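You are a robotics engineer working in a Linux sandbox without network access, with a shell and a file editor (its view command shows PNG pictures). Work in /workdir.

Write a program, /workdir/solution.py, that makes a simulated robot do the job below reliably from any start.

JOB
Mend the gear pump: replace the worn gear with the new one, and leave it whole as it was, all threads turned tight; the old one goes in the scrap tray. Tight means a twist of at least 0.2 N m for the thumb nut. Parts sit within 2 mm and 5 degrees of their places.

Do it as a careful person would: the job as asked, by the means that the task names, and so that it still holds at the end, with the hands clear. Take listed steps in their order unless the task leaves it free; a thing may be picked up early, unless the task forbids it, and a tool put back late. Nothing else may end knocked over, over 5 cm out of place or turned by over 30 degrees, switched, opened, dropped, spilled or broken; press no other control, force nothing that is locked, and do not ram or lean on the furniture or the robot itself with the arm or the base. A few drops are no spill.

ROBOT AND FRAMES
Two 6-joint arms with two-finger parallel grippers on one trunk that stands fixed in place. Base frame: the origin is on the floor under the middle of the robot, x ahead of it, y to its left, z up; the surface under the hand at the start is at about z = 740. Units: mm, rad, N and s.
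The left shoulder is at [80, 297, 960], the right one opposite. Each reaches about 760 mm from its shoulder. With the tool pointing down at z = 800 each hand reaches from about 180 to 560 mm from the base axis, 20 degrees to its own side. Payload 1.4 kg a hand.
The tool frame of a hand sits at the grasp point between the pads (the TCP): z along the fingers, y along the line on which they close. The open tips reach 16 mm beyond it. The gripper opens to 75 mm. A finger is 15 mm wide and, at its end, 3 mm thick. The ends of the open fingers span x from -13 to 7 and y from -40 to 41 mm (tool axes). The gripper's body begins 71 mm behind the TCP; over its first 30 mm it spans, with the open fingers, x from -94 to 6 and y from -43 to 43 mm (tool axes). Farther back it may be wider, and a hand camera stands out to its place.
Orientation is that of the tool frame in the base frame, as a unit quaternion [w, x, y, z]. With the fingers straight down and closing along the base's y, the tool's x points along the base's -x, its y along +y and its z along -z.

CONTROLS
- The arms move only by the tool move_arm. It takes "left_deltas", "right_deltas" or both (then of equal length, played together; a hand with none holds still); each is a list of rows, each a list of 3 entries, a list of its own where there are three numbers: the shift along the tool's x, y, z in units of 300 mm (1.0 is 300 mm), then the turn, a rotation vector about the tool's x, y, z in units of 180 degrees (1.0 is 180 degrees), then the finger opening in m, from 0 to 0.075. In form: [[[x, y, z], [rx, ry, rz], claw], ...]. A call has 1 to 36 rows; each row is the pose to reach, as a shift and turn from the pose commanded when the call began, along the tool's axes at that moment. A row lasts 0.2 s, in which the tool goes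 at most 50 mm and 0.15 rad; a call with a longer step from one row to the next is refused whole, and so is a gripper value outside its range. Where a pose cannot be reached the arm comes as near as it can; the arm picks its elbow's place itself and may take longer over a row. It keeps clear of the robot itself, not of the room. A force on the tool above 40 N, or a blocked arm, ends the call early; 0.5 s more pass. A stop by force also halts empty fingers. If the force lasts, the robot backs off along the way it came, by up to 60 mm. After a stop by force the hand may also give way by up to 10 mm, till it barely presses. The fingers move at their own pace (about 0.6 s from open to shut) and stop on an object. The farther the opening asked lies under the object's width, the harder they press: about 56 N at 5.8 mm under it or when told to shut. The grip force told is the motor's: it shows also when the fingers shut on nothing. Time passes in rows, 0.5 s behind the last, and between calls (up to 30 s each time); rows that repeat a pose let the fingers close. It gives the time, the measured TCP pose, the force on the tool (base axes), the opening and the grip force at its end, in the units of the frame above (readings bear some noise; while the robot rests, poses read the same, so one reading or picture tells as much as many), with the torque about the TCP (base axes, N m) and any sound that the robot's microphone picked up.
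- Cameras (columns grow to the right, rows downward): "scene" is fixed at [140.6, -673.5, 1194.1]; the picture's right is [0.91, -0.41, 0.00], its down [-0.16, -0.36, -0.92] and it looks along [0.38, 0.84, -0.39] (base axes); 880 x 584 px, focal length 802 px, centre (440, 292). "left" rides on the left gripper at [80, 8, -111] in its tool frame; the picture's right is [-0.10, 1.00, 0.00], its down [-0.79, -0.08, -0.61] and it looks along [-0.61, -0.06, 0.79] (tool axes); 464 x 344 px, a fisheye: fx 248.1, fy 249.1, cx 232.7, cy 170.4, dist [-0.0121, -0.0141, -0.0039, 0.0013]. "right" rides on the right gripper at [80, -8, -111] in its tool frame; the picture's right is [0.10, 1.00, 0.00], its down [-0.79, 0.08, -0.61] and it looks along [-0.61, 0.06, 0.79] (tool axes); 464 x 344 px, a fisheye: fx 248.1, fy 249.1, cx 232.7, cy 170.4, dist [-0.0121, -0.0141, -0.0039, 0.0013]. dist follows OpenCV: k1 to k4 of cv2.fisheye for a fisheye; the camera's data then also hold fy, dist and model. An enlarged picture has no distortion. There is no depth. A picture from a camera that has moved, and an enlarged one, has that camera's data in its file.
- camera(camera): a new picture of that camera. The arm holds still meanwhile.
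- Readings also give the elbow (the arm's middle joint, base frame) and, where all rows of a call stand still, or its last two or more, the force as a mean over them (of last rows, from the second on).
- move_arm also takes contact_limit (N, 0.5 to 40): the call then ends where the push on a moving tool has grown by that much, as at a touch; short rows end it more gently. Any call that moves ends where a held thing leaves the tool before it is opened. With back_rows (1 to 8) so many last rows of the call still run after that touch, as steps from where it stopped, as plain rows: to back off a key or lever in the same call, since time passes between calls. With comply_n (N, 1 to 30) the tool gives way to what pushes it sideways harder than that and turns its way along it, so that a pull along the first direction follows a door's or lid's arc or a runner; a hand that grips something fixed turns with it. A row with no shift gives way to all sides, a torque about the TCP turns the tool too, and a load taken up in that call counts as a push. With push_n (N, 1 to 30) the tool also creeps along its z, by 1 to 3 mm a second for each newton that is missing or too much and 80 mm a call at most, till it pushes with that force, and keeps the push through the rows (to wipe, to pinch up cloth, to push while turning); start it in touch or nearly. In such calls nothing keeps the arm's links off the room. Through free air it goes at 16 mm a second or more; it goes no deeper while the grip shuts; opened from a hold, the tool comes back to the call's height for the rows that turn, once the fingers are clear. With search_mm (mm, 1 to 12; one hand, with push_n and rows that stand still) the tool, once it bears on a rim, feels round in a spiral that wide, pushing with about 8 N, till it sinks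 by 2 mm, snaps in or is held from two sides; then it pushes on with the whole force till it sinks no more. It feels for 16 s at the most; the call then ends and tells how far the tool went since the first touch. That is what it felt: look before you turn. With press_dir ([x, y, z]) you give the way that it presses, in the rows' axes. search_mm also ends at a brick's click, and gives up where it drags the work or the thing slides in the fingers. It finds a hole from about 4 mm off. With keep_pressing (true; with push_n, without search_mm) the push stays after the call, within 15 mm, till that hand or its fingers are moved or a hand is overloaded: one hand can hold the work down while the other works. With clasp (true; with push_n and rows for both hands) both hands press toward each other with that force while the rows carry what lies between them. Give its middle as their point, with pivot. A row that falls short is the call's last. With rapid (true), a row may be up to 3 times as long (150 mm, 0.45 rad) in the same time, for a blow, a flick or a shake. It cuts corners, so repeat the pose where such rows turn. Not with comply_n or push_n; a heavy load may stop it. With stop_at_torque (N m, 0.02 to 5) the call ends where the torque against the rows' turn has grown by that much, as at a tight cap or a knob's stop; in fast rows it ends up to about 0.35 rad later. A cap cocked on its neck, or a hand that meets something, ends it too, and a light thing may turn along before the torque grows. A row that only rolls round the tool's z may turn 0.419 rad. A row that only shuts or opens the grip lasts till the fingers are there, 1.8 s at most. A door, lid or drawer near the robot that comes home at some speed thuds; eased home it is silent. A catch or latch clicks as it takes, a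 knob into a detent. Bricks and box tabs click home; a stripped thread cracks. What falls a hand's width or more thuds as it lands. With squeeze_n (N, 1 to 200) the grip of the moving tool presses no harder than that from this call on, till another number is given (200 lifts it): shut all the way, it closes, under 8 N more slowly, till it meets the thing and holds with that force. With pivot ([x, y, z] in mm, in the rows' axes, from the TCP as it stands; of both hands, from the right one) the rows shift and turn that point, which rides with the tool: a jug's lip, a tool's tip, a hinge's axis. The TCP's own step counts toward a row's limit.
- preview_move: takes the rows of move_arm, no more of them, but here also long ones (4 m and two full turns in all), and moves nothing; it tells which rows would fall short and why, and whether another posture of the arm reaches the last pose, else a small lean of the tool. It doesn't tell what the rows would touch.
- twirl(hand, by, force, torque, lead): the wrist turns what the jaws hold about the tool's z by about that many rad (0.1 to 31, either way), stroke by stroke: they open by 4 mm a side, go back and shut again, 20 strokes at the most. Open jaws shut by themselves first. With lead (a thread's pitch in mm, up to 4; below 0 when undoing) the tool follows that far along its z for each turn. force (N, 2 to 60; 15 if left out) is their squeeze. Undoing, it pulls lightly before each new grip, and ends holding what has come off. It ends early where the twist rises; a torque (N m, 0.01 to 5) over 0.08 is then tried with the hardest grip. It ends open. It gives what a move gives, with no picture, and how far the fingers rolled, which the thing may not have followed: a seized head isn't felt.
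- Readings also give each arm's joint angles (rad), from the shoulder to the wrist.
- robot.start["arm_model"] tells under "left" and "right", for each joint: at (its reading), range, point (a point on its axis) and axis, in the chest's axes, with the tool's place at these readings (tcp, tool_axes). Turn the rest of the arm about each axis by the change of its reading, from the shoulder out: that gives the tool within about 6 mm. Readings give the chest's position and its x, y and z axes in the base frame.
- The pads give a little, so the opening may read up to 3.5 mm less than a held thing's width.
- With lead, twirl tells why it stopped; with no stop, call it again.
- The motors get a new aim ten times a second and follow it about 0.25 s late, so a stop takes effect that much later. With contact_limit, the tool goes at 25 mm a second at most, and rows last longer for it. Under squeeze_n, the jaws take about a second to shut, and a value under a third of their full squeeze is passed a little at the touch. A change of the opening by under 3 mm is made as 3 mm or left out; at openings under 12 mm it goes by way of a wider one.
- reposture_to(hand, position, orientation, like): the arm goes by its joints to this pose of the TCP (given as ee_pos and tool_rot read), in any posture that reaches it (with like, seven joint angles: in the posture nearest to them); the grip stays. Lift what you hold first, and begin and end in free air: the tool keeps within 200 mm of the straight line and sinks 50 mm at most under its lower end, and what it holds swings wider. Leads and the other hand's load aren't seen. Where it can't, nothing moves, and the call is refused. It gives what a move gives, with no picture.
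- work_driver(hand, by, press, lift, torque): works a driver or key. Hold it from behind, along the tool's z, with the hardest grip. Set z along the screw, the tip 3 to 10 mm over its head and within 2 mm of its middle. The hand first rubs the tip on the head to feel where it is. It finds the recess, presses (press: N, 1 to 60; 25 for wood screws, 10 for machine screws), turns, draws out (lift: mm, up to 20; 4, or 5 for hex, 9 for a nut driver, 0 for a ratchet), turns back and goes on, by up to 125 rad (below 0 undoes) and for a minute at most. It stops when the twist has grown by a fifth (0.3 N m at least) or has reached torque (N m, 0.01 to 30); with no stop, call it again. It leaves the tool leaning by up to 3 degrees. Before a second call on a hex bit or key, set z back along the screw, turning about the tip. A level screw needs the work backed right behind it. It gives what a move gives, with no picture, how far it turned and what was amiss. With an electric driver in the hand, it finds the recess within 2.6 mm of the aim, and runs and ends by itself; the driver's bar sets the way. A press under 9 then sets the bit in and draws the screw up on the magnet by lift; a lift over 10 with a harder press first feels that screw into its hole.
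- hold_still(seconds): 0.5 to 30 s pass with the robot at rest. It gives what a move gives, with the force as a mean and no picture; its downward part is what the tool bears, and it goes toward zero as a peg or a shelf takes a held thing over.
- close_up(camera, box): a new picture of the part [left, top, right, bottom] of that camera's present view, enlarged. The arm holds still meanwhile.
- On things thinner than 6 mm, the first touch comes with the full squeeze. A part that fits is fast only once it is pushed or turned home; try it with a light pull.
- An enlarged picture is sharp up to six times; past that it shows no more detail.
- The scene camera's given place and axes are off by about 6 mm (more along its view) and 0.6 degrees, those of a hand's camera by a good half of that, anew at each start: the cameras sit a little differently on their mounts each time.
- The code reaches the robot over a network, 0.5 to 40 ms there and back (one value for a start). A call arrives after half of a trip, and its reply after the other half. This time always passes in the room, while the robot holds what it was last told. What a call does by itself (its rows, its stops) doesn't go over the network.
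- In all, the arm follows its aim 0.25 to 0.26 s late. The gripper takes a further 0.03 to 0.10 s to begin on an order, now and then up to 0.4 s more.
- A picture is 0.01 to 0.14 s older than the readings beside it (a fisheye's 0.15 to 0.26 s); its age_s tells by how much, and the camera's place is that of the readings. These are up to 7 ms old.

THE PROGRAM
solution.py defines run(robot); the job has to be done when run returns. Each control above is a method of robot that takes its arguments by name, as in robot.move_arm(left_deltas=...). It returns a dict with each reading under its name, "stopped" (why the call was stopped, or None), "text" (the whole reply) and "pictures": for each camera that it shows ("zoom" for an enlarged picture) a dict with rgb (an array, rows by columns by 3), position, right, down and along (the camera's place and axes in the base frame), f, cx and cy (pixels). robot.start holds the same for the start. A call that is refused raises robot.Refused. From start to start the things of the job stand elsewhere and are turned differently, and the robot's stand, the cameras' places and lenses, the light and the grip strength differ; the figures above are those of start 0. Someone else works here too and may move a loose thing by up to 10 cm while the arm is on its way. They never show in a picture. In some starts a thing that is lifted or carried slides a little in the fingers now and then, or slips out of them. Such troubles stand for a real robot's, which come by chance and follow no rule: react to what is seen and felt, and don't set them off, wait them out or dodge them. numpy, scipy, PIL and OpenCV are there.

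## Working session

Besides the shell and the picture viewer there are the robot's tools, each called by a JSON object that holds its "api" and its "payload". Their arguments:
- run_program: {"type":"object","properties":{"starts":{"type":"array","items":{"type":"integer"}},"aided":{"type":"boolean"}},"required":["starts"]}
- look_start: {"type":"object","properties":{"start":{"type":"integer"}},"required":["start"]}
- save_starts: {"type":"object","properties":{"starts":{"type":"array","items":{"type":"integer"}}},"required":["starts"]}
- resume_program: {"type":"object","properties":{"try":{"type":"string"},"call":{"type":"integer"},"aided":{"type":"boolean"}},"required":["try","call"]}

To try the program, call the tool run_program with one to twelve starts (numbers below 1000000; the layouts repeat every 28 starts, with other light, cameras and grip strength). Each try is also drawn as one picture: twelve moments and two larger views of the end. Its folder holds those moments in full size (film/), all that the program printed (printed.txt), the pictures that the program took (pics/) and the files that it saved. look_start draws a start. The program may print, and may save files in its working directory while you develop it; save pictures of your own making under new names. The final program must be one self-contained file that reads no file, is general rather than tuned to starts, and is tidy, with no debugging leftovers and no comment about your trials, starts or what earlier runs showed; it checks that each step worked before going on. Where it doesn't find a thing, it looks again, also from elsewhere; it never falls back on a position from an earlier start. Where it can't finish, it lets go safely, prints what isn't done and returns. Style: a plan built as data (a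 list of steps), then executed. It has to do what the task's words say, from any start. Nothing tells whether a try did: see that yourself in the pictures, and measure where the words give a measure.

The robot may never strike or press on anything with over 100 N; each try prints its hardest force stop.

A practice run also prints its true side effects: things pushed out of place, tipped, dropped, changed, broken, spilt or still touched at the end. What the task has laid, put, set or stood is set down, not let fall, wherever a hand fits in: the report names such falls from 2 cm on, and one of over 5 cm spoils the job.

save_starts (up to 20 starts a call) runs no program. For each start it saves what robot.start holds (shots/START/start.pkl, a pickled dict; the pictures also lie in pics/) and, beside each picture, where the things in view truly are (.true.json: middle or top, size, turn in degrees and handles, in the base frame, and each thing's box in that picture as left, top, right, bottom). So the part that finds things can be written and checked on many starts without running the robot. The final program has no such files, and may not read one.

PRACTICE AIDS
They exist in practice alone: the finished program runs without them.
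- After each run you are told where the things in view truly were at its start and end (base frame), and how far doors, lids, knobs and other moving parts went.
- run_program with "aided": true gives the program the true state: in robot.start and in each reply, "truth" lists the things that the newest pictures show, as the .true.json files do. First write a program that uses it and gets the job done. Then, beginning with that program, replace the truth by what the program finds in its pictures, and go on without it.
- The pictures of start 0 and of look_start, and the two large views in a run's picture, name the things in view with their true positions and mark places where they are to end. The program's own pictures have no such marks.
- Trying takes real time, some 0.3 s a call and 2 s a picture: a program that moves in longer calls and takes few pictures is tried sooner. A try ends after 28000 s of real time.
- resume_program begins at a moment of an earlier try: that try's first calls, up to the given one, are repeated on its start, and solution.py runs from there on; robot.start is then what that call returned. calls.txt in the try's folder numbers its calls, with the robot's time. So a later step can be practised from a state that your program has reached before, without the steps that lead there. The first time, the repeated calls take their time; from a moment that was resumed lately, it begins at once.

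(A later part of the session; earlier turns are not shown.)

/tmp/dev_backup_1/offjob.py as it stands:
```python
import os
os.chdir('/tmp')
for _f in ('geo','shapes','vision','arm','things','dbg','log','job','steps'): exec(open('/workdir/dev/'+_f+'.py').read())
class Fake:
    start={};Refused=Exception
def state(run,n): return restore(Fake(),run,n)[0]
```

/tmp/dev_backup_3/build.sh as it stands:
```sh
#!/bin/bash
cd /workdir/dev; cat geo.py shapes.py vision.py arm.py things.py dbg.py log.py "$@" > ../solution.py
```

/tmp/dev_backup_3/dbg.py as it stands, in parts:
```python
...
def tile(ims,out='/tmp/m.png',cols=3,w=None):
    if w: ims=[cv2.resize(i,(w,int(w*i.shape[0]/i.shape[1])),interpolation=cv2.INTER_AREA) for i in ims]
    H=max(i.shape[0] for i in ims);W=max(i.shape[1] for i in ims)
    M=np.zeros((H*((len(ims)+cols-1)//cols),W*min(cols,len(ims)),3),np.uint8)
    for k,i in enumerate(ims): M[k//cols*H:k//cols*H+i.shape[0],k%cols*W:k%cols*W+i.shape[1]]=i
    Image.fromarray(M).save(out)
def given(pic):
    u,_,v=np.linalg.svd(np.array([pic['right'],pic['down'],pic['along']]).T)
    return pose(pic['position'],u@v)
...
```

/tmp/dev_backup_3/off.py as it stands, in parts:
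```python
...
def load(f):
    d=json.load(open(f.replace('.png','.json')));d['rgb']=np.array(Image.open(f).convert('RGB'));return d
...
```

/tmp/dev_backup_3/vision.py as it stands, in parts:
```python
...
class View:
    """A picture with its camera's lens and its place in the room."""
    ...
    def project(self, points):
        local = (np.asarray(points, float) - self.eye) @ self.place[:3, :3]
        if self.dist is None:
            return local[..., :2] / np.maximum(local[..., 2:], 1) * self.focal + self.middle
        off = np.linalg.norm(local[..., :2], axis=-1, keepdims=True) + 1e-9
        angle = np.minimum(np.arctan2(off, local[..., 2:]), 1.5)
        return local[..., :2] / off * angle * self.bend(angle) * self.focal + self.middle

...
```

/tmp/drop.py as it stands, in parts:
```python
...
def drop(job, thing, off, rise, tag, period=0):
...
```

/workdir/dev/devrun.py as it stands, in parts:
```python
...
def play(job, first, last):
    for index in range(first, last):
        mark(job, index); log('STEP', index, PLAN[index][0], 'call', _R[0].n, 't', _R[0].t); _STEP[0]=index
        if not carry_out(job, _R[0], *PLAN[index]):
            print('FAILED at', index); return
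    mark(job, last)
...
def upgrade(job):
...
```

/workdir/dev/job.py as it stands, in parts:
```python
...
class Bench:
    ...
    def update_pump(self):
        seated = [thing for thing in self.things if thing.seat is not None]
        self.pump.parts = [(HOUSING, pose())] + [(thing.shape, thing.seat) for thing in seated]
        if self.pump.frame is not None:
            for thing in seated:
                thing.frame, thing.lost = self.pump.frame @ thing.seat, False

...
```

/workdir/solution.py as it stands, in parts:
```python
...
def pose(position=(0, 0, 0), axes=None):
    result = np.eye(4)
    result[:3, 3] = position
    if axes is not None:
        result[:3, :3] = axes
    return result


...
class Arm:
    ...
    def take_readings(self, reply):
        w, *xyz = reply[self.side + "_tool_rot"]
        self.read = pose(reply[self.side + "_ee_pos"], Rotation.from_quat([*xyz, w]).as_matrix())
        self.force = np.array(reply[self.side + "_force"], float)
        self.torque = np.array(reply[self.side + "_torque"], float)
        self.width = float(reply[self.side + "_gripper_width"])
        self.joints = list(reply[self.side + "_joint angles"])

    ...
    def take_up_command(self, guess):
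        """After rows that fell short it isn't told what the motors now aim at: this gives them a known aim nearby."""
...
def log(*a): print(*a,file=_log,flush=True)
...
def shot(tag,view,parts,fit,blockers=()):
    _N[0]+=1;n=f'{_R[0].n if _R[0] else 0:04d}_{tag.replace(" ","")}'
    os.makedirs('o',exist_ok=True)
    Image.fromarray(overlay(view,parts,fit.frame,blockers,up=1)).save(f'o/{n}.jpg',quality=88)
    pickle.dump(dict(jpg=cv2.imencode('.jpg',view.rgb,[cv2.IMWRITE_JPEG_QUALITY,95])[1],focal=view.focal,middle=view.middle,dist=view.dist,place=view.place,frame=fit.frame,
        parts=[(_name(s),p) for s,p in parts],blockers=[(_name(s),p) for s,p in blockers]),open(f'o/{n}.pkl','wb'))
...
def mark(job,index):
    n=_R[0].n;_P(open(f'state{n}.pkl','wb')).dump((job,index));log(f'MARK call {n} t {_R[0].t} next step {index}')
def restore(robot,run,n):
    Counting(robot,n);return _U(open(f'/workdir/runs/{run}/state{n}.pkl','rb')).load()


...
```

```bash
cd /workdir/dev; cat > final.sh <<'E'
#!/bin/bash
cd /workdir/dev
cat geo.py shapes.py vision.py arm.py things.py job.py steps.py main.py | grep -v '#DEV' > ../solution.py
python -m pyflakes ../solution.py; grep -n 'log(\|shot(\|mark(\|_R\[' ../solution.py | grep -v 'np.log\|landmark('
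cd /tmp; python -c "import runpy; runpy.run_path('/workdir/solution.py')" && wc -l /workdir/solution.py
E
chmod +x final.sh; ./final.sh; cat show.sh; for r in 112 114 116 109 117; do echo == $r; grep -n "MARK\|SLIP\|TROUBLE" ../runs/032_start$r/log.txt | tail -22 | cut -c1-170; done
```

```text
1992 /workdir/solution.py
#!/bin/bash
# show.sh RUNDIR FROMSTEP [pattern to drop]
awk -v s="STEP $2 " 'index($0,s)==1{f=1} f' /workdir/runs/$1/log.txt | grep -v "${3:-settle\|MARK}" | cut -c1-${4:-170}
== 112
138:   SLIP thumb nut at [411.75 185.52 825.53] since 534.2 from [411.18 185.93 804.1 ] call 204
139:TROUBLE the thumb nut slipped out of the fingers
164:MARK call 253 t 596.9 next step 7
200:   SLIP thumb nut at [466.19 192.59 828.63] since 180.0 from [466.49 183.07 804.23] call 305
201:TROUBLE the thumb nut slipped out of the fingers
210:MARK call 329 t 791.6 next step 8
226:MARK call 358 t 826.8 next step 9
242:MARK call 389 t 864.6 next step 10
247:MARK call 392 t 868.7 next step 11
258:   SLIP worn gear at [429.89 194.07 825.55] since 9.1 from [439.75 211.71 751.  ] call 409
259:TROUBLE the worn gear slipped out of the fingers
278:TROUBLE the worn gear did not come up
297:TROUBLE the worn gear did not come up
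357:MARK call 590 t 1187.5 next step 12
362:TROUBLE the worn gear was not seen where it had been
403:MARK call 672 t 1295.3 next step 13
410:TROUBLE the new gear was not seen where it had been
480:TROUBLE the new gear did not come up
499:TROUBLE the new gear did not come up
514:TROUBLE the new gear was not seen where it had been
590:TROUBLE the new gear was not found
671:TROUBLE the new gear was not found
== 114
2:MARK call 0 t 0 next step 0
6:MARK call 6 t 9.7 next step 1
15:MARK call 25 t 38.0 next step 2
22:MARK call 42 t 59.6 next step 3
42:MARK call 70 t 95.0 next step 4
81:MARK call 127 t 258.7 next step 5
138:MARK call 208 t 449.0 next step 6
180:MARK call 268 t 622.9 next step 7
219:MARK call 325 t 787.2 next step 8
235:MARK call 354 t 824.0 next step 9
251:MARK call 386 t 863.7 next step 10
256:MARK call 389 t 867.9 next step 11
272:MARK call 420 t 901.8 next step 12
295:MARK call 464 t 959.3 next step 13
310:   SLIP new gear at [537.84 165.76 826.1 ] since 9.5 from [467.88 410.25 740.46] call 486
311:TROUBLE the new gear slipped out of the fingers
373:TROUBLE the new gear was not found
443:TROUBLE the new gear was not found
500:TROUBLE the new gear did not come up
561:TROUBLE the new gear was not found
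624:TROUBLE the new gear was not found
== 116
116:MARK call 206 t 333.9 next step 5
209:MARK call 344 t 569.9 next step 6
275:   SLIP thumb nut at [544.37 212.25 819.6 ] since 682.0 from [581.57 173.08 804.05] call 445
276:TROUBLE the thumb nut slipped out of the fingers
284:MARK call 469 t 805.1 next step 7
326:MARK call 529 t 970.4 next step 8
337:   SLIP cover at [555.51 135.86 846.61] since 8.9 from [554.03 125.22 790.  ] call 549
338:TROUBLE the cover slipped out of the fingers
366:MARK call 600 t 1071.9 next step 9
377:   SLIP wear plate at [555.14 124.12 832.46] since 8.6 from [553.89 124.88 782.  ] call 622
378:TROUBLE the wear plate slipped out of the fingers
403:MARK call 676 t 1175.2 next step 10
408:MARK call 679 t 1179.7 next step 11
419:   SLIP worn gear at [541.05  98.74 828.28] since 9.0 from [553.49 106.3  751.  ] call 699
420:TROUBLE the worn gear slipped out of the fingers
441:MARK call 746 t 1276.5 next step 12
453:TROUBLE the worn gear was not seen where it had been
486:TROUBLE the worn gear was not seen where it had been
515:TROUBLE the worn gear was not seen where it had been
546:TROUBLE the worn gear was not seen where it had been
568:TROUBLE the worn gear was not seen where it had been
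587:TROUBLE the worn gear was not seen where it had been
== 109
90:MARK call 165 t 310.6 next step 5
138:   SLIP thumb nut at [505.07 135.78 830.63] since 488.8 from [529.23  86.14 804.2 ] call 239
139:TROUBLE the thumb nut slipped out of the fingers
147:MARK call 263 t 522.7 next step 6
189:MARK call 321 t 694.4 next step 7
228:MARK call 377 t 856.5 next step 8
244:MARK call 409 t 894.4 next step 9
260:MARK call 437 t 931.6 next step 10
265:MARK call 440 t 938.2 next step 11
276:   SLIP worn gear at [434.64 136.61 791.41] since 10.4 from [502.61 114.1  751.  ] call 459
277:TROUBLE the worn gear slipped out of the fingers
285:MARK call 483 t 1003.0 next step 12
342:MARK call 591 t 1130.7 next step 13
390:MARK call 663 t 1207.3 next step 14
426:MARK call 712 t 1273.4 next step 15
470:MARK call 772 t 1350.8 next step 16
477:TROUBLE the thumb nut has moved
482:TROUBLE the thumb nut has moved
491:TROUBLE the thumb nut was not seen where it had been
495:TROUBLE neither arm can bring the thumb nut to its place
497:TROUBLE neither arm can bring the thumb nut to its place
499:TROUBLE neither arm can bring the thumb nut to its place
== 117
170:   SLIP thumb nut at [535.76 150.35 837.6 ] since 417.1 from [571.73  86.71 804.19] call 246
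171:TROUBLE the thumb nut slipped out of the fingers
181:MARK call 272 t 518.7 next step 6
244:   SLIP thumb nut at [558.53 194.59 817.51] since 640.7 from [572.16 180.69 804.31] call 361
245:TROUBLE the thumb nut slipped out of the fingers
270:MARK call 412 t 770.0 next step 7
309:MARK call 469 t 931.0 next step 8
321:   SLIP cover at [529.57 244.47 844.85] since 8.7 from [545.05 134.27 790.  ] call 491
322:TROUBLE the cover slipped out of the fingers
326:MARK call 498 t 963.1 next step 9
342:MARK call 527 t 1001.1 next step 10
347:MARK call 530 t 1007.4 next step 11
363:MARK call 562 t 1040.3 next step 12
386:MARK call 609 t 1096.5 next step 13
432:MARK call 676 t 1174.2 next step 14
474:MARK call 736 t 1234.2 next step 15
486:TROUBLE the fingers missed the cover
497:TROUBLE the fingers missed the cover
508:TROUBLE the fingers missed the cover
519:TROUBLE the fingers missed the cover
530:TROUBLE the fingers missed the cover
541:TROUBLE the fingers missed the cover
python3.13: No module named pyflakes
```

```bash
cd /workdir/dev; cat > drop.sh <<'E'
#!/bin/bash
# drop.sh "dict run -> (markcall, slipcall, getter, pos)"  : resumes after a slip; chooses by the time
cd /workdir/dev
cat > /tmp/r.py <<P
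def run(robot):
    job, index = restore(robot, '$1', $2); job = upgrade(job); _R[0].n = $3
    thing = $4
    for arm in (job.left, job.right):
        arm.take_readings(robot.start); arm.held = None; arm.effort = np.zeros(3); arm.opening = min(arm.width, 75); arm.take_up_command(arm.read)
    job.left.parked = False
    thing.seat = None; thing.frame = pose($5); thing.lost = thing.astray = True; job.update_pump()
    play(job, index, ${6:-index + 1})
P
./build.sh job.py steps.py main.py devrun.py /tmp/r.py
cd /tmp; python -c "import runpy; runpy.run_path('/workdir/solution.py')" && echo built
E
chmod +x drop.sh; ./drop.sh 032_start112 392 409 job.worn_gear "[429.89,194.07,825.55]" 14; sed -n 405,412p ../runs/032_start112/calls.txt | cut -c1-150
```

```text
built
405 883.2 s move_arm
406 884.6 s move_arm
407 885.3 s move_arm
408 886.5 s move_arm
409 887.4 s move_arm
410 888.1 s move_arm
411 889.1 s move_arm
412 890.6 s move_arm
```

{"api": "resume_program", "payload": {"try": "032_start112", "call": 409}}

```text
start 112: the program ran to its end; ended at 1203 s after 259 calls; force stops 0; side effects: none; picture: runs/036_start112/film.png
truly, at the start (base frame, mm): new gear middle [500.0, 56.0, 768.0], turned -120.0 degrees; beige wear plate middle [438.0, 230.0, 786.0], turned -90.0 degrees; pump cover middle [438.0, 230.0, 801.0], turned -90.0 degrees; thumb nut middle [411.0, 276.0, 810.0], turned -90.0 degrees; thumb nut middle [465.0, 276.0, 810.0], turned -90.0 degrees; thumb nut middle [411.0, 184.0, 810.0], turned -90.0 degrees; thumb nut middle [465.0, 184.0, 810.0], turned -90.0 degrees; scrap top [538.0, -150.0, 744.0], turned -90.0 degrees; gear holder middle [418.0, 10.0, 749.0], turned -90.0 degrees; scrap tray middle [538.0, -150.0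, 754.0], turned -90.0 degrees; leaflet middle [685.0, 147.0, 873.0], turned -90.0 degrees
truly, at the end (base frame, mm): steel gear middle [438.0, 248.0, 778.0], turned -91.0 degrees; new gear middle [438.0, 212.0, 778.0], turned -104.0 degrees; beige wear plate middle [304.0, 85.0, 744.0], turned -45.0 degrees; pump cover middle [315.0, 554.0, 751.0], turned 45.0 degrees; thumb nut middle [413.0, 424.0, 752.0], turned -146.0 degrees; thumb nut middle [369.0, 378.0, 752.0], turned -146.0 degrees; thumb nut middle [369.0, 470.0, 752.0], turned -24.0 degrees; thumb nut middle [566.0, 340.0, 751.0], turned -136.0 degrees; worn gear middle [537.0, -151.0, 772.0], turned 46.0 degrees; scrap top [538.0, -150.0, 744.0], turned -90.0 degrees; gear holder middle [418.0, 10.0, 749.0], turned -90.0 degrees; green lead middle [359.0, -488.0, 743.0]; leaflet middle [685.0, 147.0, 873.0], turned -90.0 degrees; green plug middle [477.0, -462.0, 747.0], turned -90.0 degrees; green plug middle [477.0, -514.0, 747.0], turned -90.0 degrees; yellow plug middle [474.0, -566.0, 747.0], turned -90.0 degrees
While trying to put the worn gear in the scrap tray: the worn gear was not seen where it had been.
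```

```bash
cd /workdir/dev; ./show.sh 036_start112 11 'settle\|MARK\|slide\|colour' 150 | head -120
```

```text
STEP 11 take out the worn gear call 411 t 888.8
  sight 0.66 821 corr [ 0.6 -0.1 -0.   0.  -0.1 -0.1]
  sight 0.68 835 corr [ 0.3  1.   1.1 -0.  -0.3  0.2]
  sight 0.59 865 corr [ 0.7  2.  -1.6  0.3  0.1  0.2]
  sight 0.65 920 corr [ 3.2 -2.4 -1.3 -0.1 -0.8  0.2]
  fallen worn gear 0.44 1110 at [440.53 214.22 788.16] tilt 45
  sight 0.69 755 corr [-3.7  3.1 -0.   0.3  0.9  0.1]
  sight 0.69 813 corr [ 0.4 -0.7  1.6 -0.1 -0.3 -0. ]
  sight 0.68 735 corr [ 0.6  1.7 -1.7  0.2  0.1  0.1]
  sight 0.64 865 corr [ 2.7 -2.3 -1.5 -0.1 -0.7  0.1]
  fallen worn gear 0.50 1132 at [441.09 215.59 787.82] tilt 46
  relay worn gear by left to [448. 528. 740.] 0 cost 3.40 [ 58.84 -10.  ] (46, 12, 11, False, 0, 0, 20) goal pitch 36.0
  sight 0.68 717 corr [-1.5  0.6  1.9 -0.4  0.3 -0.1]
  look worn gear True 0.60 279/279 at [432.37 200.48 772.34] tilt 47 yaw -17
  sight 0.70 699 corr [-0.5 -0.1  0.2 -0.1  0.1 -0. ]
  look worn gear True 0.61 277/280 at [432.26 200.47 772.69] tilt 48 yaw -17
  closed on worn gear w 11.2 F [1.4 1.8 3.2] [-0.09  0.08  0.03]
  lifted [ 0.3 -0.4 11.2 -0.2  0.   0.1] [-0.3  0.  -2.5]
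  held worn gear 0.70 225 moved [ 0.6 -0.4  1.1  0.8  0.  -0.4] tilt 0.6 w 11.2
  down [ 0.5  1.7  0.7  0.3 -0.3  0. ] [0.6 1.2 4.7]
  look worn gear True 0.73 281/280 at [446.39 527.81 743.17] tilt 1 yaw -46
STEP 12 put the worn gear in the scrap tray call 481 t 971.0
  look scrap tray True 0.68 330/330 at [ 537.98 -148.63  742.86] tilt 2 yaw 87
  sight 0.79 330 corr [-0.2 -1.  -3.7 -0.8  0.2  0.4]
  sight 0.65 356 corr [ 1.   0.9  1.1  0.7 -0.4 -3.2]
  sight 0.69 354 corr [-0.6  0.3  1.4 -0.4 -0.2  1.2]
  direct worn gear cost inf [0. 0.]
  relay worn gear by left to [308. -56. 740.] 0 cost 0.70 [44.98 15.  ] (46, 12, 11, False, 0, 0, 20) goal pitch 14.0
  look worn gear False 0.18 285/278 at [466.24 540.29 742.23] tilt 3 yaw -41
  look worn gear False 0.22 300/304 at [457.68 564.27 764.39] tilt 94 yaw -44
TROUBLE the worn gear was not seen where it had been
  look worn gear True 0.66 301/300 at [516.79 568.11 763.08] tilt 92 yaw -137
  direct worn gear cost inf [0. 0.]
  relay worn gear by left to [308. -56. 740.] 38 cost 2.46 [30.37 35.  ] (21, 41, 10, False, 0, 0, 20) goal pitch -19.0
  look worn gear True 0.68 281/281 at [519.91 570.61 764.16] tilt 90 yaw -137
  look worn gear True 0.73 278/279 at [519.69 570.34 764.18] tilt 90 yaw -138
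  closed on worn gear w 40.0 F [-2.3 -1.2  0.9] [ 0.01 -0.05  0.01]
  lifted [-4.  -2.4  7.  -0.5  0.9 -0.1] [ 3.6  2.2 -4.4]
  held worn gear 0.75 255 moved [ 0.4 -0.2  0.7  2.1  0.1 -1. ] tilt 37.9 w 40.0
  down [-0.7 -0.2  4.3  0.1 -0.2 -0.2] [-0.5  5.   5. ]
  look worn gear True 0.71 281/281 at [300.26 -65.05 747.91] tilt 39 yaw 60
  direct worn gear cost inf [0. 0.]
  relay worn gear by right to [ 404. -200.  740.] 0 cost 1.59 [ 47.5 -10. ] (46, 12, 11, False, 0, 0, 20) goal pitch 29.0
  look scrap tray True 0.69 330/329 at [ 536.99 -152.37  741.35] tilt 2 yaw 85
  sight 0.80 330 corr [ 0.7 -0.4 -2.2 -0.   0.2  0.2]
  sight 0.66 356 corr [ 1.1  0.6  0.9  0.4 -0.3 -0.2]
  sight 0.69 355 corr [ 0.2  0.5  1.  -0.6 -0.8  1.8]
  look worn gear True 0.62 290/289 at [289.52 -56.77 740.66] tilt 36 yaw 57
  look worn gear True 0.62 285/285 at [288.08 -56.32 740.91] tilt 36 yaw 57
  closed on worn gear w 11.2 F [0.4 0.7 0.8] [-0.02  0.09 -0.01]
  lifted [ 0.9  1.   9.2  0.4 -0.4  0.1] [-0.1 -0.4 -2.2]
  held worn gear 0.64 216 moved [ 1.5  0.2 -0.6 -0.5  1.3  0.7] tilt 2.4 w 11.2
  down [-0.9 -0.7  0.1 -0.3  0.1 -0.1] [-1.8 -1.7  4.3]
  look worn gear True 0.66 283/282 at [ 405.04 -202.38  739.58] tilt 2 yaw 28
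  direct worn gear cost 0.91 [30.02 20.  ]
  look worn gear True 0.61 282/282 at [ 403.99 -202.18  738.99] tilt 2 yaw 28
  look worn gear True 0.65 281/281 at [ 403.5  -202.36  739.14] tilt 2 yaw 28
  closed on worn gear w 11.2 F [-1.8  0.4  1. ] [ 0.   -0.04  0.03]
  lifted [-3.5 -0.2 11.1 -0.2  0.7  0. ] [-0.2  0.8 -2.9]
  sight 0.71 286 corr [ 3.  -3.7 -1.4 -0.2 -0.3  1.2]
  held worn gear 0.63 208 moved [ 0.5 -0.1 -0.9  0.1 -0.2 -0.4] tilt 0.7 w 11.2
  down [-1.  -0.8 -1.  -0.2 -0.  -0.1] [3.4 0.4 3.3]
  look worn gear True 0.69 280/284 at [ 541.04 -149.7   743.79] tilt 3 yaw 13
STEP 13 fit the new gear call 606 t 1133.6
  sight 0.63 800 corr [-1.   1.1  0.2  0.2  0.3  0.1]
  bore [  0. -18.] 0.75 224 phase -0.6 brown 0.07
  direct new gear cost 1.20 [-30.02  15.  ]
  look new gear True 0.72 279/281 at [503.83  56.92 743.32] tilt 1 yaw 29
  look new gear True 0.74 279/279 at [504.44  58.18 744.31] tilt 2 yaw 29
  closed on new gear w 11.2 F [0.  0.  0.1] [-0.02  0.01  0.  ]
  lifted [-1.7  1.7 10.1  0.3  0.7  0. ] [-0.4  1.3 -2.3]
  sight 0.59 774 corr [-0.9 -2.   0.2 -0.1  0.4 -0.5]
  held new gear 0.72 201 moved [-0.2  0.   0.5  0.6  1.2  0.6] tilt 2.0 w 11.2
  line up [  1.5   2.7 -69.3   0.3  -2.    1.1]
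  sight 0.62 726 corr [-1.1  0.2 -0.9  0.1  0.2 -0.1]
  held new gear 0.71 199 moved [-0.1 -0.  -0.1 -0.  -0.4 -0.2] tilt 0.3 w 11.2
  line up [  1.3  -1.5 -21.4  -0.3  -0.   -0.3]
  sight 0.62 725 corr [-0.1  0.   0.   0.   0.   0. ]
  held new gear 0.70 200 moved [ 0.1 -0.  -0.5 -0.  -0.3 -0.1] tilt 0.4 w 11.2
  line up [ -0.2  -0.7 -23.3  -0.1   0.2  -0. ]
  home -0.8
  sight 0.65 965 corr [ 1.2  0.3  0.9  0.1 -0.4  0. ]
  seated new gear 0.75 205 [ 0.5 -0.   0.9  0.1  1.3  0.7]
```

```bash
cd /workdir/runs/036_start112; ls o | tr '\n' ' ' | cut -c1-1500; cat /workdir/dev/mont.py; sed -n 470,500p calls.txt | tr '\n' ';'
```

```text
0415_sight.jpg 0415_sight.pkl 0419_sight.jpg 0419_sight.pkl 0423_sight.jpg 0423_sight.pkl 0428_sight.jpg 0428_sight.pkl 0429_fallen0.jpg 0429_fallen0.pkl 0429_fallen1.jpg 0429_fallen1.pkl 0429_fallen2.jpg 0429_fallen2.pkl 0429_fallen3.jpg 0429_fallen3.pkl 0432_sight.jpg 0432_sight.pkl 0436_sight.jpg 0436_sight.pkl 0440_sight.jpg 0440_sight.pkl 0445_sight.jpg 0445_sight.pkl 0446_fallen0.jpg 0446_fallen0.pkl 0446_fallen1.jpg 0446_fallen1.pkl 0446_fallen2.jpg 0446_fallen2.pkl 0446_fallen3.jpg 0446_fallen3.pkl 0449_sight.jpg 0449_sight.pkl 0450_worngear.jpg 0450_worngear.pkl 0453_sight.jpg 0453_sight.pkl 0454_worngear.jpg 0454_worngear.pkl 0471_held.jpg 0471_held.pkl 0481_worngear.jpg 0481_worngear.pkl 0487_scraptray.jpg 0487_scraptray.pkl 0489_sight.jpg 0489_sight.pkl 0492_sight.jpg 0492_sight.pkl 0495_sight.jpg 0495_sight.pkl 0498_worngear.jpg 0498_worngear.pkl 0499_worngear.jpg 0499_worngear.pkl 0504_worngear.jpg 0504_worngear.pkl 0507_worngear.jpg 0507_worngear.pkl 0510_worngear.jpg 0510_worngear.pkl 0523_held.jpg 0523_held.pkl 0534_worngear.jpg 0534_worngear.pkl 0540_scraptray.jpg 0540_scraptray.pkl 0542_sight.jpg 0542_sight.pkl 0545_sight.jpg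 0545_sight.pkl 0548_sight.jpg 0548_sight.pkl 0551_worngear.jpg 0551_worngear.pkl 0555_worngear.jpg 0555_worngear.pkl 0567_held.jpg 0567_held.pkl 0577_worngear.jpg 0577_worngear.pkl 0580_worngear.jpg 0580_worngear.pkl 0583_worngear.jpg 0583_worngear.pkl 0593_sight.jpg 0593_sight.pkl 0596_held.jpg 0596_held.pkl 0606_worngear.jpg 0606_wor
import sys
from PIL import Image, ImageDraw
def mont(files,out,cols=2,w=700):
    ims=[Image.open(f).convert('RGB') for f in files]
    h=int(w*max(i.size[1]/i.size[0] for i in ims))
    M=Image.new('RGB',(w*min(cols,len(ims)),h*((len(ims)+cols-1)//cols)))
    for k,(f,i) in enumerate(zip(files,ims)):
        i=i.resize((w,int(w*i.size[1]/i.size[0])),Image.LANCZOS);ImageDraw.Draw(i).text((4,4),'/'.join(f.split('/')[-3:]),fill='yellow');M.paste(i,((k%cols)*w,(k//cols)*h))
    M.save(out)
if __name__=='__main__': mont(sys.argv[3:],'/tmp/m.png',int(sys.argv[1]),int(sys.argv[2]))
470 960.6 s hold_still;471 960.6 s close_up;472 961.8 s move_arm;473 962.5 s move_arm;474 963.9 s move_arm;475 965.0 s move_arm;476 965.7 s move_arm;477 967.0 s move_arm;478 968.5 s move_arm;479 970.0 s move_arm;480 971.0 s hold_still;481 971.0 s close_up;482 972.9 s move_arm;483 976.6 s move_arm;484 980.7 s move_arm;485 981.7 s hold_still;486 981.7 s camera;487 981.8 s close_up;488 983.2 s hold_still;489 983.2 s close_up;490 985.2 s move_arm;491 986.2 s hold_still;492 986.2 s close_up;493 988.9 s move_arm;494 989.9 s hold_still;495 989.9 s close_up;496 995.8 s move_arm;497 996.8 s hold_still;498 996.8 s close_up;499 996.9 s close_up;500 1001.1 s move_arm;
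```

```bash
cd /workdir/runs/036_start112; python /workdir/dev/mont.py 3 420 o/0471_held.jpg o/0481_worngear.jpg o/0498_worngear.jpg o/0499_worngear.jpg o/0504_worngear.jpg o/0507_worngear.jpg
```

```text
(no output)
```

View /tmp/m.png

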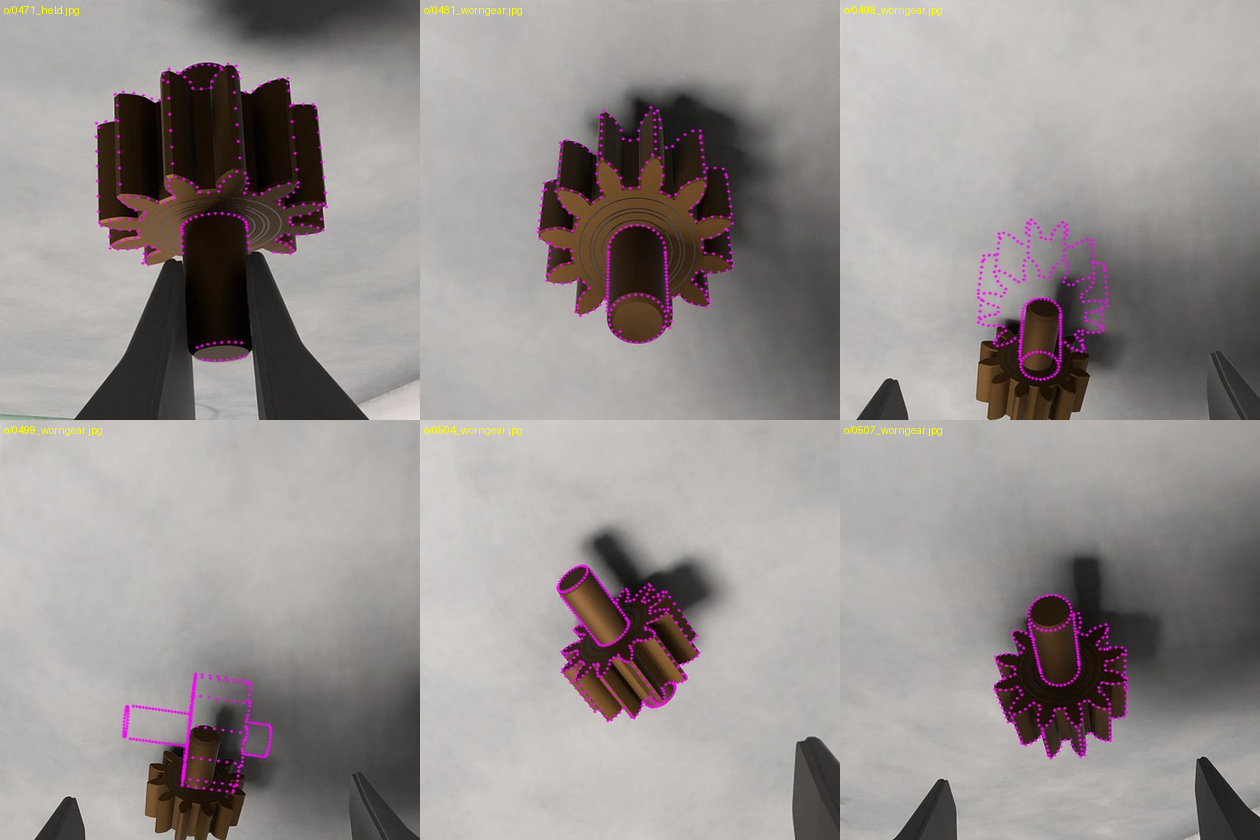

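```bash
cd /workdir/dev; ./drop.sh 032_start114 464 486 job.new_gear "[537.84,165.76,826.1]" 14; grep -n "MARK\|SLIP" ../runs/032_start109/log.txt | sed -n 4,8p | cut -c1-150; grep -n "MARK\|SLIP" ../runs/030_start101/log.txt | tail -12 | cut -c1-150
```

```text
built
21:MARK call 41 t 57.8 next step 3
45:MARK call 87 t 113.6 next step 4
81:   SLIP thumb nut at [475.17  86.23 827.  ] since 275.2 from [473.99  87.77 804.09] call 141
90:MARK call 165 t 310.6 next step 5
138:   SLIP thumb nut at [505.07 135.78 830.63] since 488.8 from [529.23  86.14 804.2 ] call 239
20:MARK call 41 t 56.3 next step 3
23:MARK call 41 t 56.3 next step 4
62:MARK call 97 t 217.8 next step 5
98:   SLIP thumb nut at [494.92 276.77 834.84] since 378.9 from [519.58 180.93 804.1 ] call 152
120:MARK call 200 t 460.0 next step 6
159:MARK call 257 t 624.3 next step 7
195:   SLIP thumb nut at [466.24 273.96 829.54] since 338.8 from [465.23 273.47 804.1 ] call 307
214:   SLIP thumb nut at [422.13 298.74 795.6 ] since 7.9 from [464.16 270.29 805.54] call 345
224:MARK call 370 t 863.3 next step 8
235:   SLIP cover at [474.   193.62 831.65] since 8.8 from [491.45 223.97 790.  ] call 390
259:MARK call 441 t 961.2 next step 9
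270:   SLIP wear plate at [488.31 245.15 828.2 ] since 9.2 from [491.45 224.28 782.  ] call 460
```

{"api": "resume_program", "payload": {"try": "032_start114", "call": 486}}

```text
start 114: the program ran to its end; ended at 1221 s after 188 calls; force stops 0; side effects: none; picture: runs/037_start114/film.png
truly, at the start (base frame, mm): new gear middle [591.0, 17.0, 768.0], turned 73.0 degrees; beige wear plate middle [538.0, 180.0, 786.0], turned -90.0 degrees; pump cover middle [538.0, 180.0, 801.0], turned -90.0 degrees; thumb nut middle [511.0, 226.0, 810.0], turned -90.0 degrees; thumb nut middle [565.0, 226.0, 810.0], turned -90.0 degrees; thumb nut middle [511.0, 134.0, 810.0], turned -90.0 degrees; thumb nut middle [565.0, 134.0, 810.0], turned -90.0 degrees; scrap top [638.0, -200.0, 744.0], turned -90.0 degrees; gear holder middle [518.0, -40.0, 749.0], turned -90.0 degrees
truly, at the end (base frame, mm): steel gear middle [538.0, 198.0, 778.0], turned -88.0 degrees; new gear middle [538.0, 162.0, 778.0], turned -47.0 degrees; beige wear plate middle [410.0, 27.0, 744.0], turned -45.0 degrees; pump cover middle [419.0, 525.0, 751.0], turned 30.0 degrees; thumb nut middle [391.0, 356.0, 752.0], turned -144.0 degrees; thumb nut middle [521.0, 336.0, 752.0], turned -41.0 degrees; thumb nut middle [456.0, 321.0, 752.0], turned -144.0 degrees; thumb nut middle [418.0, 261.0, 752.0], turned -75.0 degrees; worn gear middle [636.0, -204.0, 772.0], turned -122.0 degrees; scrap top [638.0, -200.0, 744.0], turned -90.0 degrees; gear holder middle [518.0, -40.0, 749.0], turned -90.0 degrees; leaflet middle [762.0, 130.0, 873.0], turned -81.0 degrees; green lead middle [459.0, -538.0, 743.0]; green plug middle [577.0, -564.0, 747.0], turned -90.0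 degrees; scrap tray middle [638.0, -200.0, 754.0], turned -90.0 degrees; yellow plug middle [574.0, -616.0, 747.0], turned -90.0 degrees
While trying to fit the new gear: the new gear did not come up.
```

```bash
cd /workdir/dev; ./show.sh 037_start114 13 'settle\|MARK\|slide\|colour\|sight 0' 150 | head -70
```

```text
STEP 13 fit the new gear call 488 t 993.7
  fallen new gear 0.34 1011 at [532.28 162.66 785.15] tilt 58
  fallen new gear 0.49 1034 at [532.76 163.57 784.7 ] tilt 60
  relay new gear by left to [560. 432. 740.] 0 cost 3.29 [-119.58  -20.  ] (46, 12, 11, False, 0, 0, 20) goal pitch 40.0
  look new gear True 0.61 282/283 at [543.24 182.05 773.53] tilt 60 yaw 14
  look new gear True 0.62 283/285 at [543.34 182.3  773.6 ] tilt 60 yaw 15
  closed on new gear w 12.9 F [-1.6  2.3  0.2] [-0.23 -0.45 -0.91]
  lifted [-0.5  0.8  1.9  1.2  0.9 -2.3] [-3.3  3.5 -6.3]
  lifted [-0.8  0.6  2.5  1.   1.4 -2.5] [ -6.3   6.2 -10.5]
  lifted [-1.   0.   2.9  0.8  1.7 -2.5] [ -3.    4.5 -12.2]
TROUBLE the new gear did not come up
  fallen new gear 0.35 1039 at [532.64 164.73 785.42] tilt 60
  fallen new gear 0.50 1102 at [532.52 165.62 785.16] tilt 61
  relay new gear by left to [392. 180. 740.] 0 cost 2.98 [53.34 45.  ] (44, 12, 4, False, 0, 0, 20) goal pitch -16.0
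  look new gear True 0.70 163/282 at [543.67 181.77 775.21] tilt 62 yaw 9
  look new gear True 0.76 179/280 at [544.4  182.7  774.25] tilt 61 yaw 9
  closed on new gear w 11.2 F [-2.4  2.3 -0.8] [-0.21 -0.29 -0.5 ]
  lifted [ 0.1  0.5  1.7  0.5  0.3 -0.7] [-1.3  2.4 -6.1]
  lifted [ 0.   0.4  4.3  0.3  0.4 -0.3] [ 3.3  0.5 -8.8]
  lifted [-0.1  1.4  6.2  0.3  0.7 -0.1] [ 0.8  3.3 -9.1]
  held new gear 0.70 211 moved [ 3.8 -0.5  2.5  1.2  4.2 -2.6] tilt 3.9 w 10.8
  down [-0.8 -0.3 -0.6 -0.4  0.1  0.1] [-0.6 -0.3  1.3]
  look new gear True 0.72 281/282 at [392.92 179.92 739.4 ] tilt 1 yaw -124
  bore [ 0. 18.] 0.61 223 phase 3.0 brown 0.11
  direct new gear cost 1.26 [-30.02  20.  ]
  look new gear True 0.73 286/285 at [393.39 172.92 738.29] tilt 1 yaw -125
  look new gear True 0.72 284/284 at [393.11 173.22 738.37] tilt 1 yaw -125
  closed on new gear w 11.2 F [-0.5 -0.1 -0.1] [ 0.03 -0.04  0.04]
  lifted [-1.3  0.2 12.5  0.2  0.7 -0.2] [-0.1  0.6 -3.8]
  held new gear 0.70 207 moved [-0.4  0.   0.5  0.5  0.7  0.3] tilt 0.9 w 11.2
  line up [ -1.    1.6 -68.8   0.4  -0.8   1.1]
  held new gear 0.70 205 moved [ 0.4 -0.  -0.4  0.3  0.4  0.3] tilt 0.7 w 11.2
  line up [  2.3  -1.9 -21.8  -0.2  -0.5   0.1]
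  held new gear 0.69 207 moved [-0.2  0.   0.3 -0.1 -0.2 -0.2] tilt 0.3 w 11.2
  line up [ -0.5  -0.7 -23.   -0.    0.2  -0.3]
  home -1.3
  seated new gear 0.63 207 [ 0.6 -0.4  0.  -0.2 -1.7  0.5]
```

```bash
cd /workdir/dev; ./drop.sh 032_start117 469 491 job.cover "[529.57,244.47,844.85]" 9
```

```text
built
```

{"api": "resume_program", "payload": {"try": "032_start117", "call": 491}}

```text
start 117: the program ran to its end; ended at 1047 s after 56 calls; force stops 0; side effects: gp cover is still touched; picture: runs/038_start117/film.png
truly, at the start (base frame, mm): new gear middle [453.0, -130.0, 768.0], turned 123.0 degrees; beige wear plate middle [538.0, 130.0, 786.0], turned -90.0 degrees; pump cover middle [538.0, 130.0, 801.0], turned -90.0 degrees; thumb nut middle [511.0, 176.0, 810.0], turned -90.0 degrees; thumb nut middle [565.0, 176.0, 810.0], turned -90.0 degrees; thumb nut middle [511.0, 84.0, 810.0], turned -90.0 degrees; thumb nut middle [565.0, 84.0, 810.0], turned -90.0 degrees; scrap top [617.0, -112.0, 744.0], turned -101.0 degrees; gear holder middle [518.0, -90.0, 749.0], turned -90.0 degrees; scrap tray middle [617.0, -112.0, 754.0], turned -101.0 degrees
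truly, at the end (base frame, mm): steel gear middle [538.0, 148.0, 778.0], turned -90.0 degrees; new gear middle [432.0, 398.0, 765.0], turned -167.0 degrees; beige wear plate middle [538.0, 129.0, 786.0], turned -90.0 degrees; pump cover middle [458.0, 412.0, 862.0], turned -49.0 degrees; thumb nut middle [422.0, 331.0, 752.0], turned -150.0 degrees; thumb nut middle [514.0, 393.0, 752.0], turned 40.0 degrees; thumb nut middle [469.0, 279.0, 752.0], turned 18.0 degrees; thumb nut middle [414.0, 188.0, 752.0], turned 5.0 degrees; worn gear middle [538.0, 112.0, 778.0], turned -75.0 degrees; scrap top [617.0, -112.0, 744.0], turned -101.0 degrees; green lead middle [458.0, -588.0, 743.0]; green plug middle [577.0, -562.0, 747.0], turned -90.0 degrees; green plug middle [577.0, -614.0, 747.0], turned -90.0 degrees; gear holder middle [518.0, -90.0, 749.0], turned -90.0 degrees
While trying to take off the cover: the left arm stopped in row 29 (left hand): the arm was blocked; the commanded pose is now the measured one.
While trying to take off the cover: the left arm stopped in row 4 (left hand): the arm was blocked (forearm on something outside); the commanded pose is now the measured one.
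While trying to take off the cover: the left arm stopped in row 5 (left hand): the arm was blocked (forearm on something outside); the commanded pose is now the measured one.
While trying to take off the cover: the left arm stopped in row 5 (left hand): the arm was blocked (forearm on something outside); the commanded pose is now the measured one.
While trying to take off the cover: the left arm stopped in row 4 (left hand): the arm was blocked; the commanded pose is now the measured one.
While trying to take off the cover: the left arm stopped in row 5 (left hand): the arm was blocked (forearm on something outside); the commanded pose is now the measured one.
FAILED at 8
```

```bash
cd /workdir/dev; ./show.sh $(ls ../runs | tail -1) 8 'settle\|MARK\|slide\|sight 0' 170 | head -70
```

```text
STEP 8 take off the cover call 493 t 958.4
  look cover False 0.10 385/384 at [437.82 612.65 740.95] tilt 3 yaw 90
    colour 0.99 taken False
  look cover True 0.67 286/286 at [547.16 248.8  759.43] tilt 179 yaw 115
  fallen cover 0.58 1077 at [549.42 250.27 754.49] tilt 180
    colour 1.00 taken False
  relay cover by left to [448. 544. 740.] 72 cost 8.51 [-86.97  45.  ] (4, 56, 8, False, 14, 0, 20) goal pitch -63.0
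    colour 0.97 taken False
  look cover True 0.72 188/195 at [549.93 248.46 761.58] tilt 180 yaw 124
    colour 0.99 taken False
  look cover True 0.66 182/183 at [550.32 247.97 761.84] tilt 180 yaw -99
  closed on cover w 55.7 F [3.2 0.8 0.8] [ 0.05  0.07 -0.04]
  lifted [-3.4 -2.   6.4 -0.3  0.9  0.4] [ 0.1 -0.6 -5.3]
   STOP left the left forearm leant on something, up to 39 N | hardest press of base, trunk or arm so far: 35 N | stops so far: 1 | stopped in row 29 (left hand): the arm
TROUBLE the left arm stopped in row 29 (left hand): the arm was blocked; the commanded pose is now the measured one
   STOP left the left forearm leant on something, up to 29 N | hardest press of base, trunk or arm so far: 35 N | stops so far: 2 | stopped in row 4 (left hand): the arm 
TROUBLE the left arm stopped in row 4 (left hand): the arm was blocked (forearm on something outside); the commanded pose is now the measured one
   STOP left the left forearm leant on something, up to 29 N | hardest press of base, trunk or arm so far: 35 N | stops so far: 3 | stopped in row 5 (left hand): the arm 
TROUBLE the left arm stopped in row 5 (left hand): the arm was blocked (forearm on something outside); the commanded pose is now the measured one
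   STOP left the left forearm leant on something, up to 46 N | hardest press of base, trunk or arm so far: 38 N | stops so far: 4 | stopped in row 5 (left hand): the arm 
TROUBLE the left arm stopped in row 5 (left hand): the arm was blocked (forearm on something outside); the commanded pose is now the measured one
   STOP left the left forearm leant on something, up to 24 N | hardest press of base, trunk or arm so far: 38 N | stops so far: 5 | stopped in row 4 (left hand): the arm 
TROUBLE the left arm stopped in row 4 (left hand): the arm was blocked; the commanded pose is now the measured one
   STOP left the left forearm leant on something, up to 23 N | hardest press of base, trunk or arm so far: 38 N | stops so far: 6 | stopped in row 5 (left hand): the arm 
TROUBLE the left arm stopped in row 5 (left hand): the arm was blocked (forearm on something outside); the commanded pose is now the measured one
```

View /workdir/runs/038_start117/film.png

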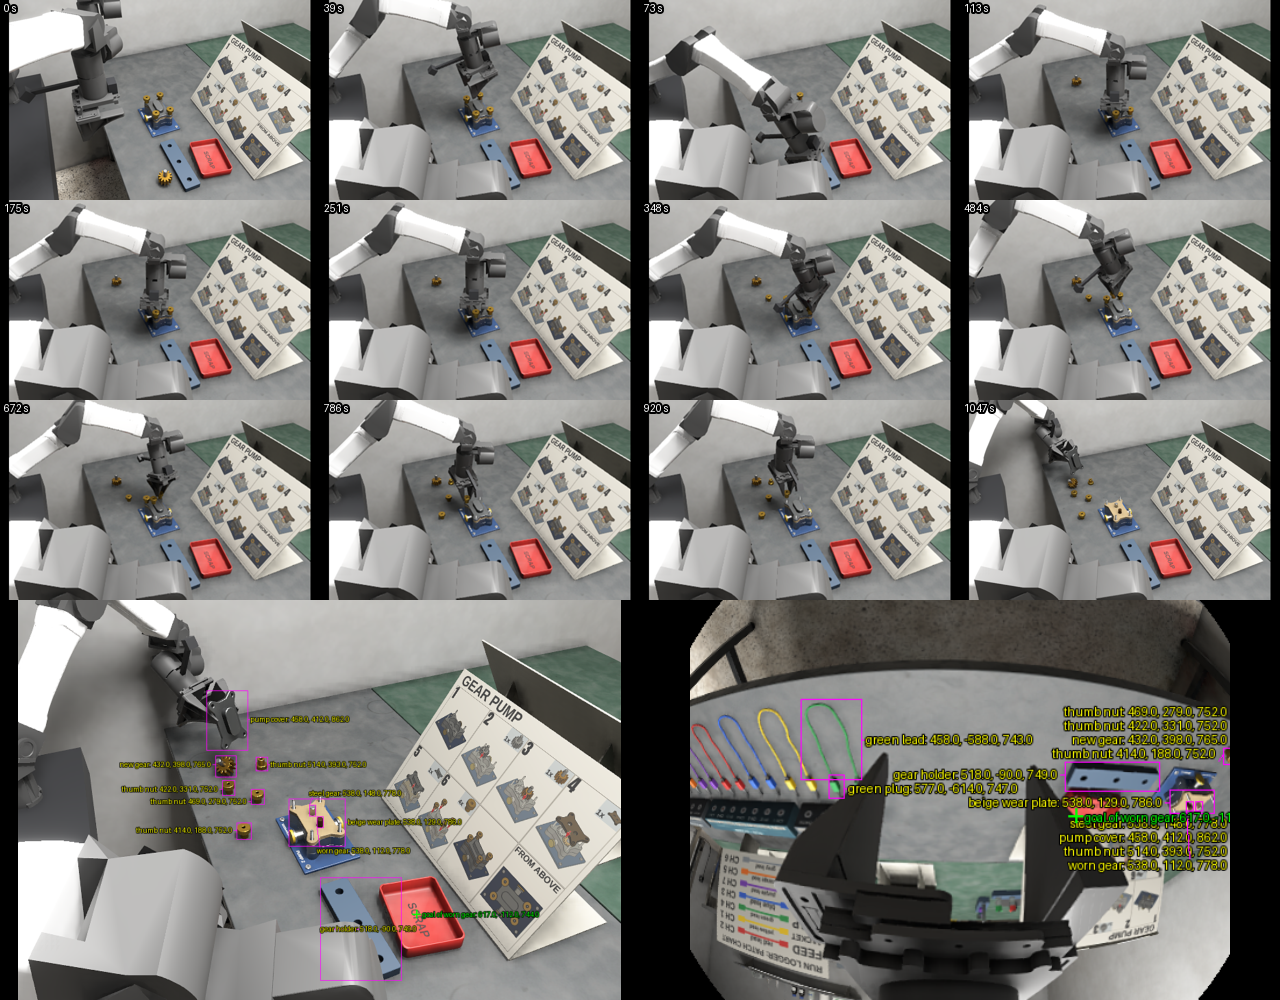

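```bash
cd /workdir; cat dev/offjob.py; ls runs/038_start117 runs/038_start117/film
```

```text
import os
os.chdir('/tmp')
for _f in ('geo','shapes','vision','arm','things','dbg','log','job','steps','main','devrun'): exec(open('/workdir/dev/'+_f+'.py').read())
class Fake:
    start={};Refused=Exception
def state(run,n): return upgrade(restore(Fake(),run,n)[0])
runs/038_start117:
calls.txt
film
film.png
log.txt
o
pics
printed.txt
solution.py
state493.pkl

runs/038_start117/film:
00_0s.png
01_39s.png
02_73s.png
03_113s.png
04_175s.png
05_251s.png
06_348s.png
07_484s.png
08_672s.png
09_786s.png
10_920s.png
11_1047s.png
```

```bash
cd /workdir; ls shots | tr '\n' ' '; ls shots/0 shots/0/pics; cat > /tmp/w.py <<'E'
exec(open('/workdir/dev/offjob.py').read())
import json,glob
ims=[]
for s in (0,5,2,9,13,20):
    st=pickle.load(open(f'/workdir/shots/{s}/start.pkl','rb'));pic=st['pictures']['scene'];v=View(pic,given(pic))
    tr=json.load(open(glob.glob(f'/workdir/shots/{s}/pics/*scene*.true.json')[0]))
    tr=tr if isinstance(tr,list) else tr.get('things',tr)
    p=[t for t in tr if 'cover' in str(t.get('name'))]
    c=np.array(p[0]['middle']) if p else np.array([450,200,0]);print(s,c)
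    im=pic['rgb'].copy()
    for dy in (400,500,600):
        for x in range(-200,400,20):
            u=v.project(np.array([c[0]+x,c[1]+dy,740.]));cv2.circle(im,tuple(map(int,u)),1,(255,0,0) if dy!=500 else (0,0,255),-1)
    ims.append(im[:300,100:700])
tile(ims,cols=2)
E
python /tmp/w.py
```

```text
0 1 10 11 12 13 14 15 16 17 18 19 2 20 21 22 23 24 25 26 27 3 4 5 6 7 8 9 shots/0:
pics
start.pkl

shots/0/pics:
000_left.json
000_left.png
000_left.true.json
000_right.json
000_right.png
000_right.true.json
000_scene.json
000_scene.png
000_scene.true.jsonTraceback (most recent call last):
  File "/tmp/w.py", line 9, in <module>
    c=np.array(p[0]['middle']) if p else np.array([450,200,0]);print(s,c)
               ~~~~^^^^^^^^^^
KeyError: 'middle'
```

View /tmp/m.png

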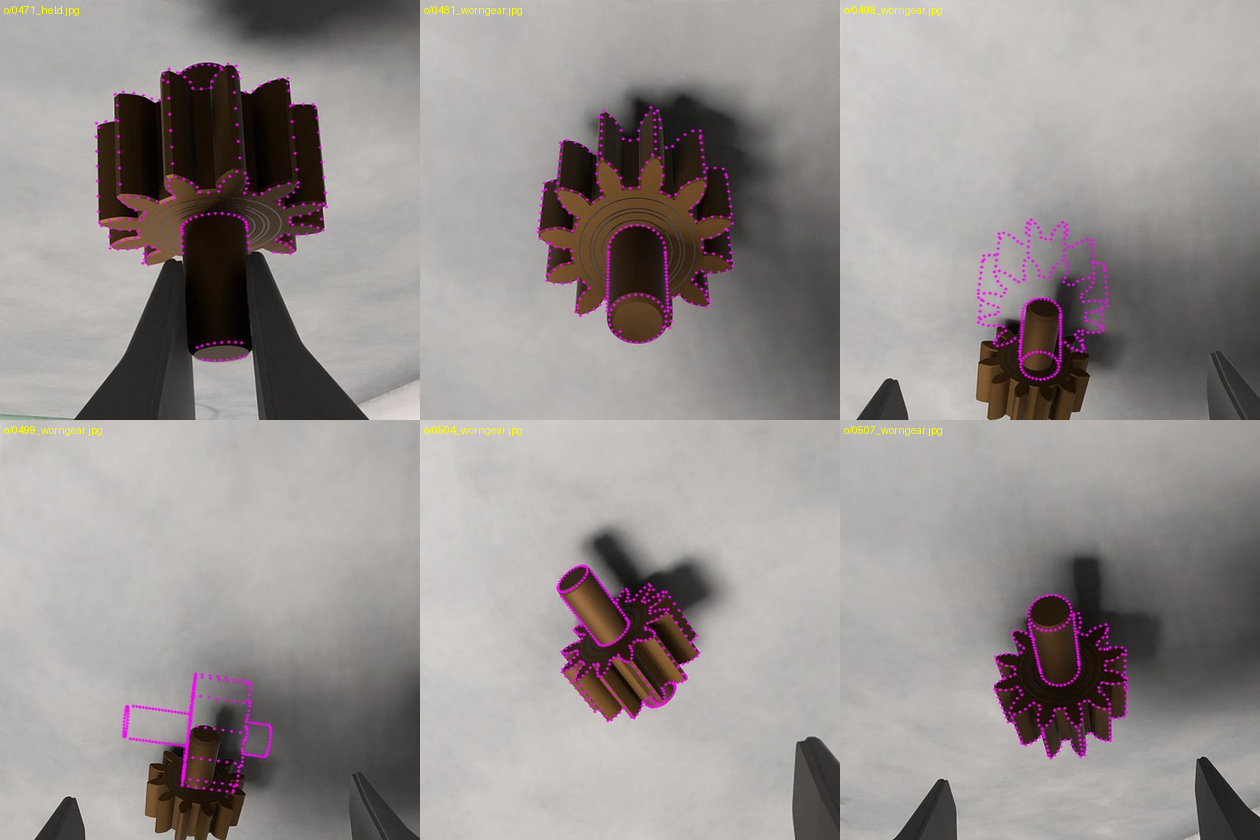

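```bash
cd /workdir; head -c 600 shots/0/pics/000_scene.true.json; sed -i "s/p\[0\]\['middle'\]/next(v for k,v in p[0].items() if 'middle' in k or k in ('position','at','xyz'))/" /tmp/w.py; python /tmp/w.py
```

```text
{"time_s": 0.0, "things": [{"name": "new gear", "centre": [500.0, 56.0, 768.0], "size": [42.0, 42.0, 55.0], "yaw": -120.0, "tilt": 0, "foot_top_z": [740.0, 795.0], "box": [440, 320, 477, 367]}, {"name": "beige wear plate", "centre": [438.0, 230.0, 786.0], "size": [111.0, 73.0, 8.0], "yaw": -90.0, "tilt": 0, "foot_top_z": [782.0, 790.0], "box": [317, 273, 396, 307]}, {"name": "pump cover", "centre": [438.0, 230.0, 801.0], "size": [111.0, 73.0, 22.0], "yaw": -90.0, "tilt": 0, "foot_top_z": [790.0, 812.0], "box": [316, 257, 396, 301]}, {"name": "thumb nut", "centre": [411.0, 276.0, 810.0], "size"Traceback (most recent call last):
  File "/tmp/w.py", line 9, in <module>
    c=np.array(next(v for k,v in p[0].items() if 'middle' in k or k in ('position','at','xyz'))) if p else np.array([450,200,0]);print(s,c)
               ~~~~^^^^^^^^^^^^^^^^^^^^^^^^^^^^^^^^^^^^^^^^^^^^^^^^^^^^^^^^^^^^^^^^^^^^^^^^^^^^
StopIteration
```

```bash
cd /workdir; sed -i "s/next(v for k,v in p\[0\].items() if 'middle' in k or k in ('position','at','xyz'))/p[0]['centre']/" /tmp/w.py; python /tmp/w.py
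```

```text
0 [438. 230. 801.]
5 [538. 130. 801.]
2 [538. 180. 801.]
9 [488.  80. 801.]
13 [538. 230. 801.]
20 [488. 230. 801.]
```

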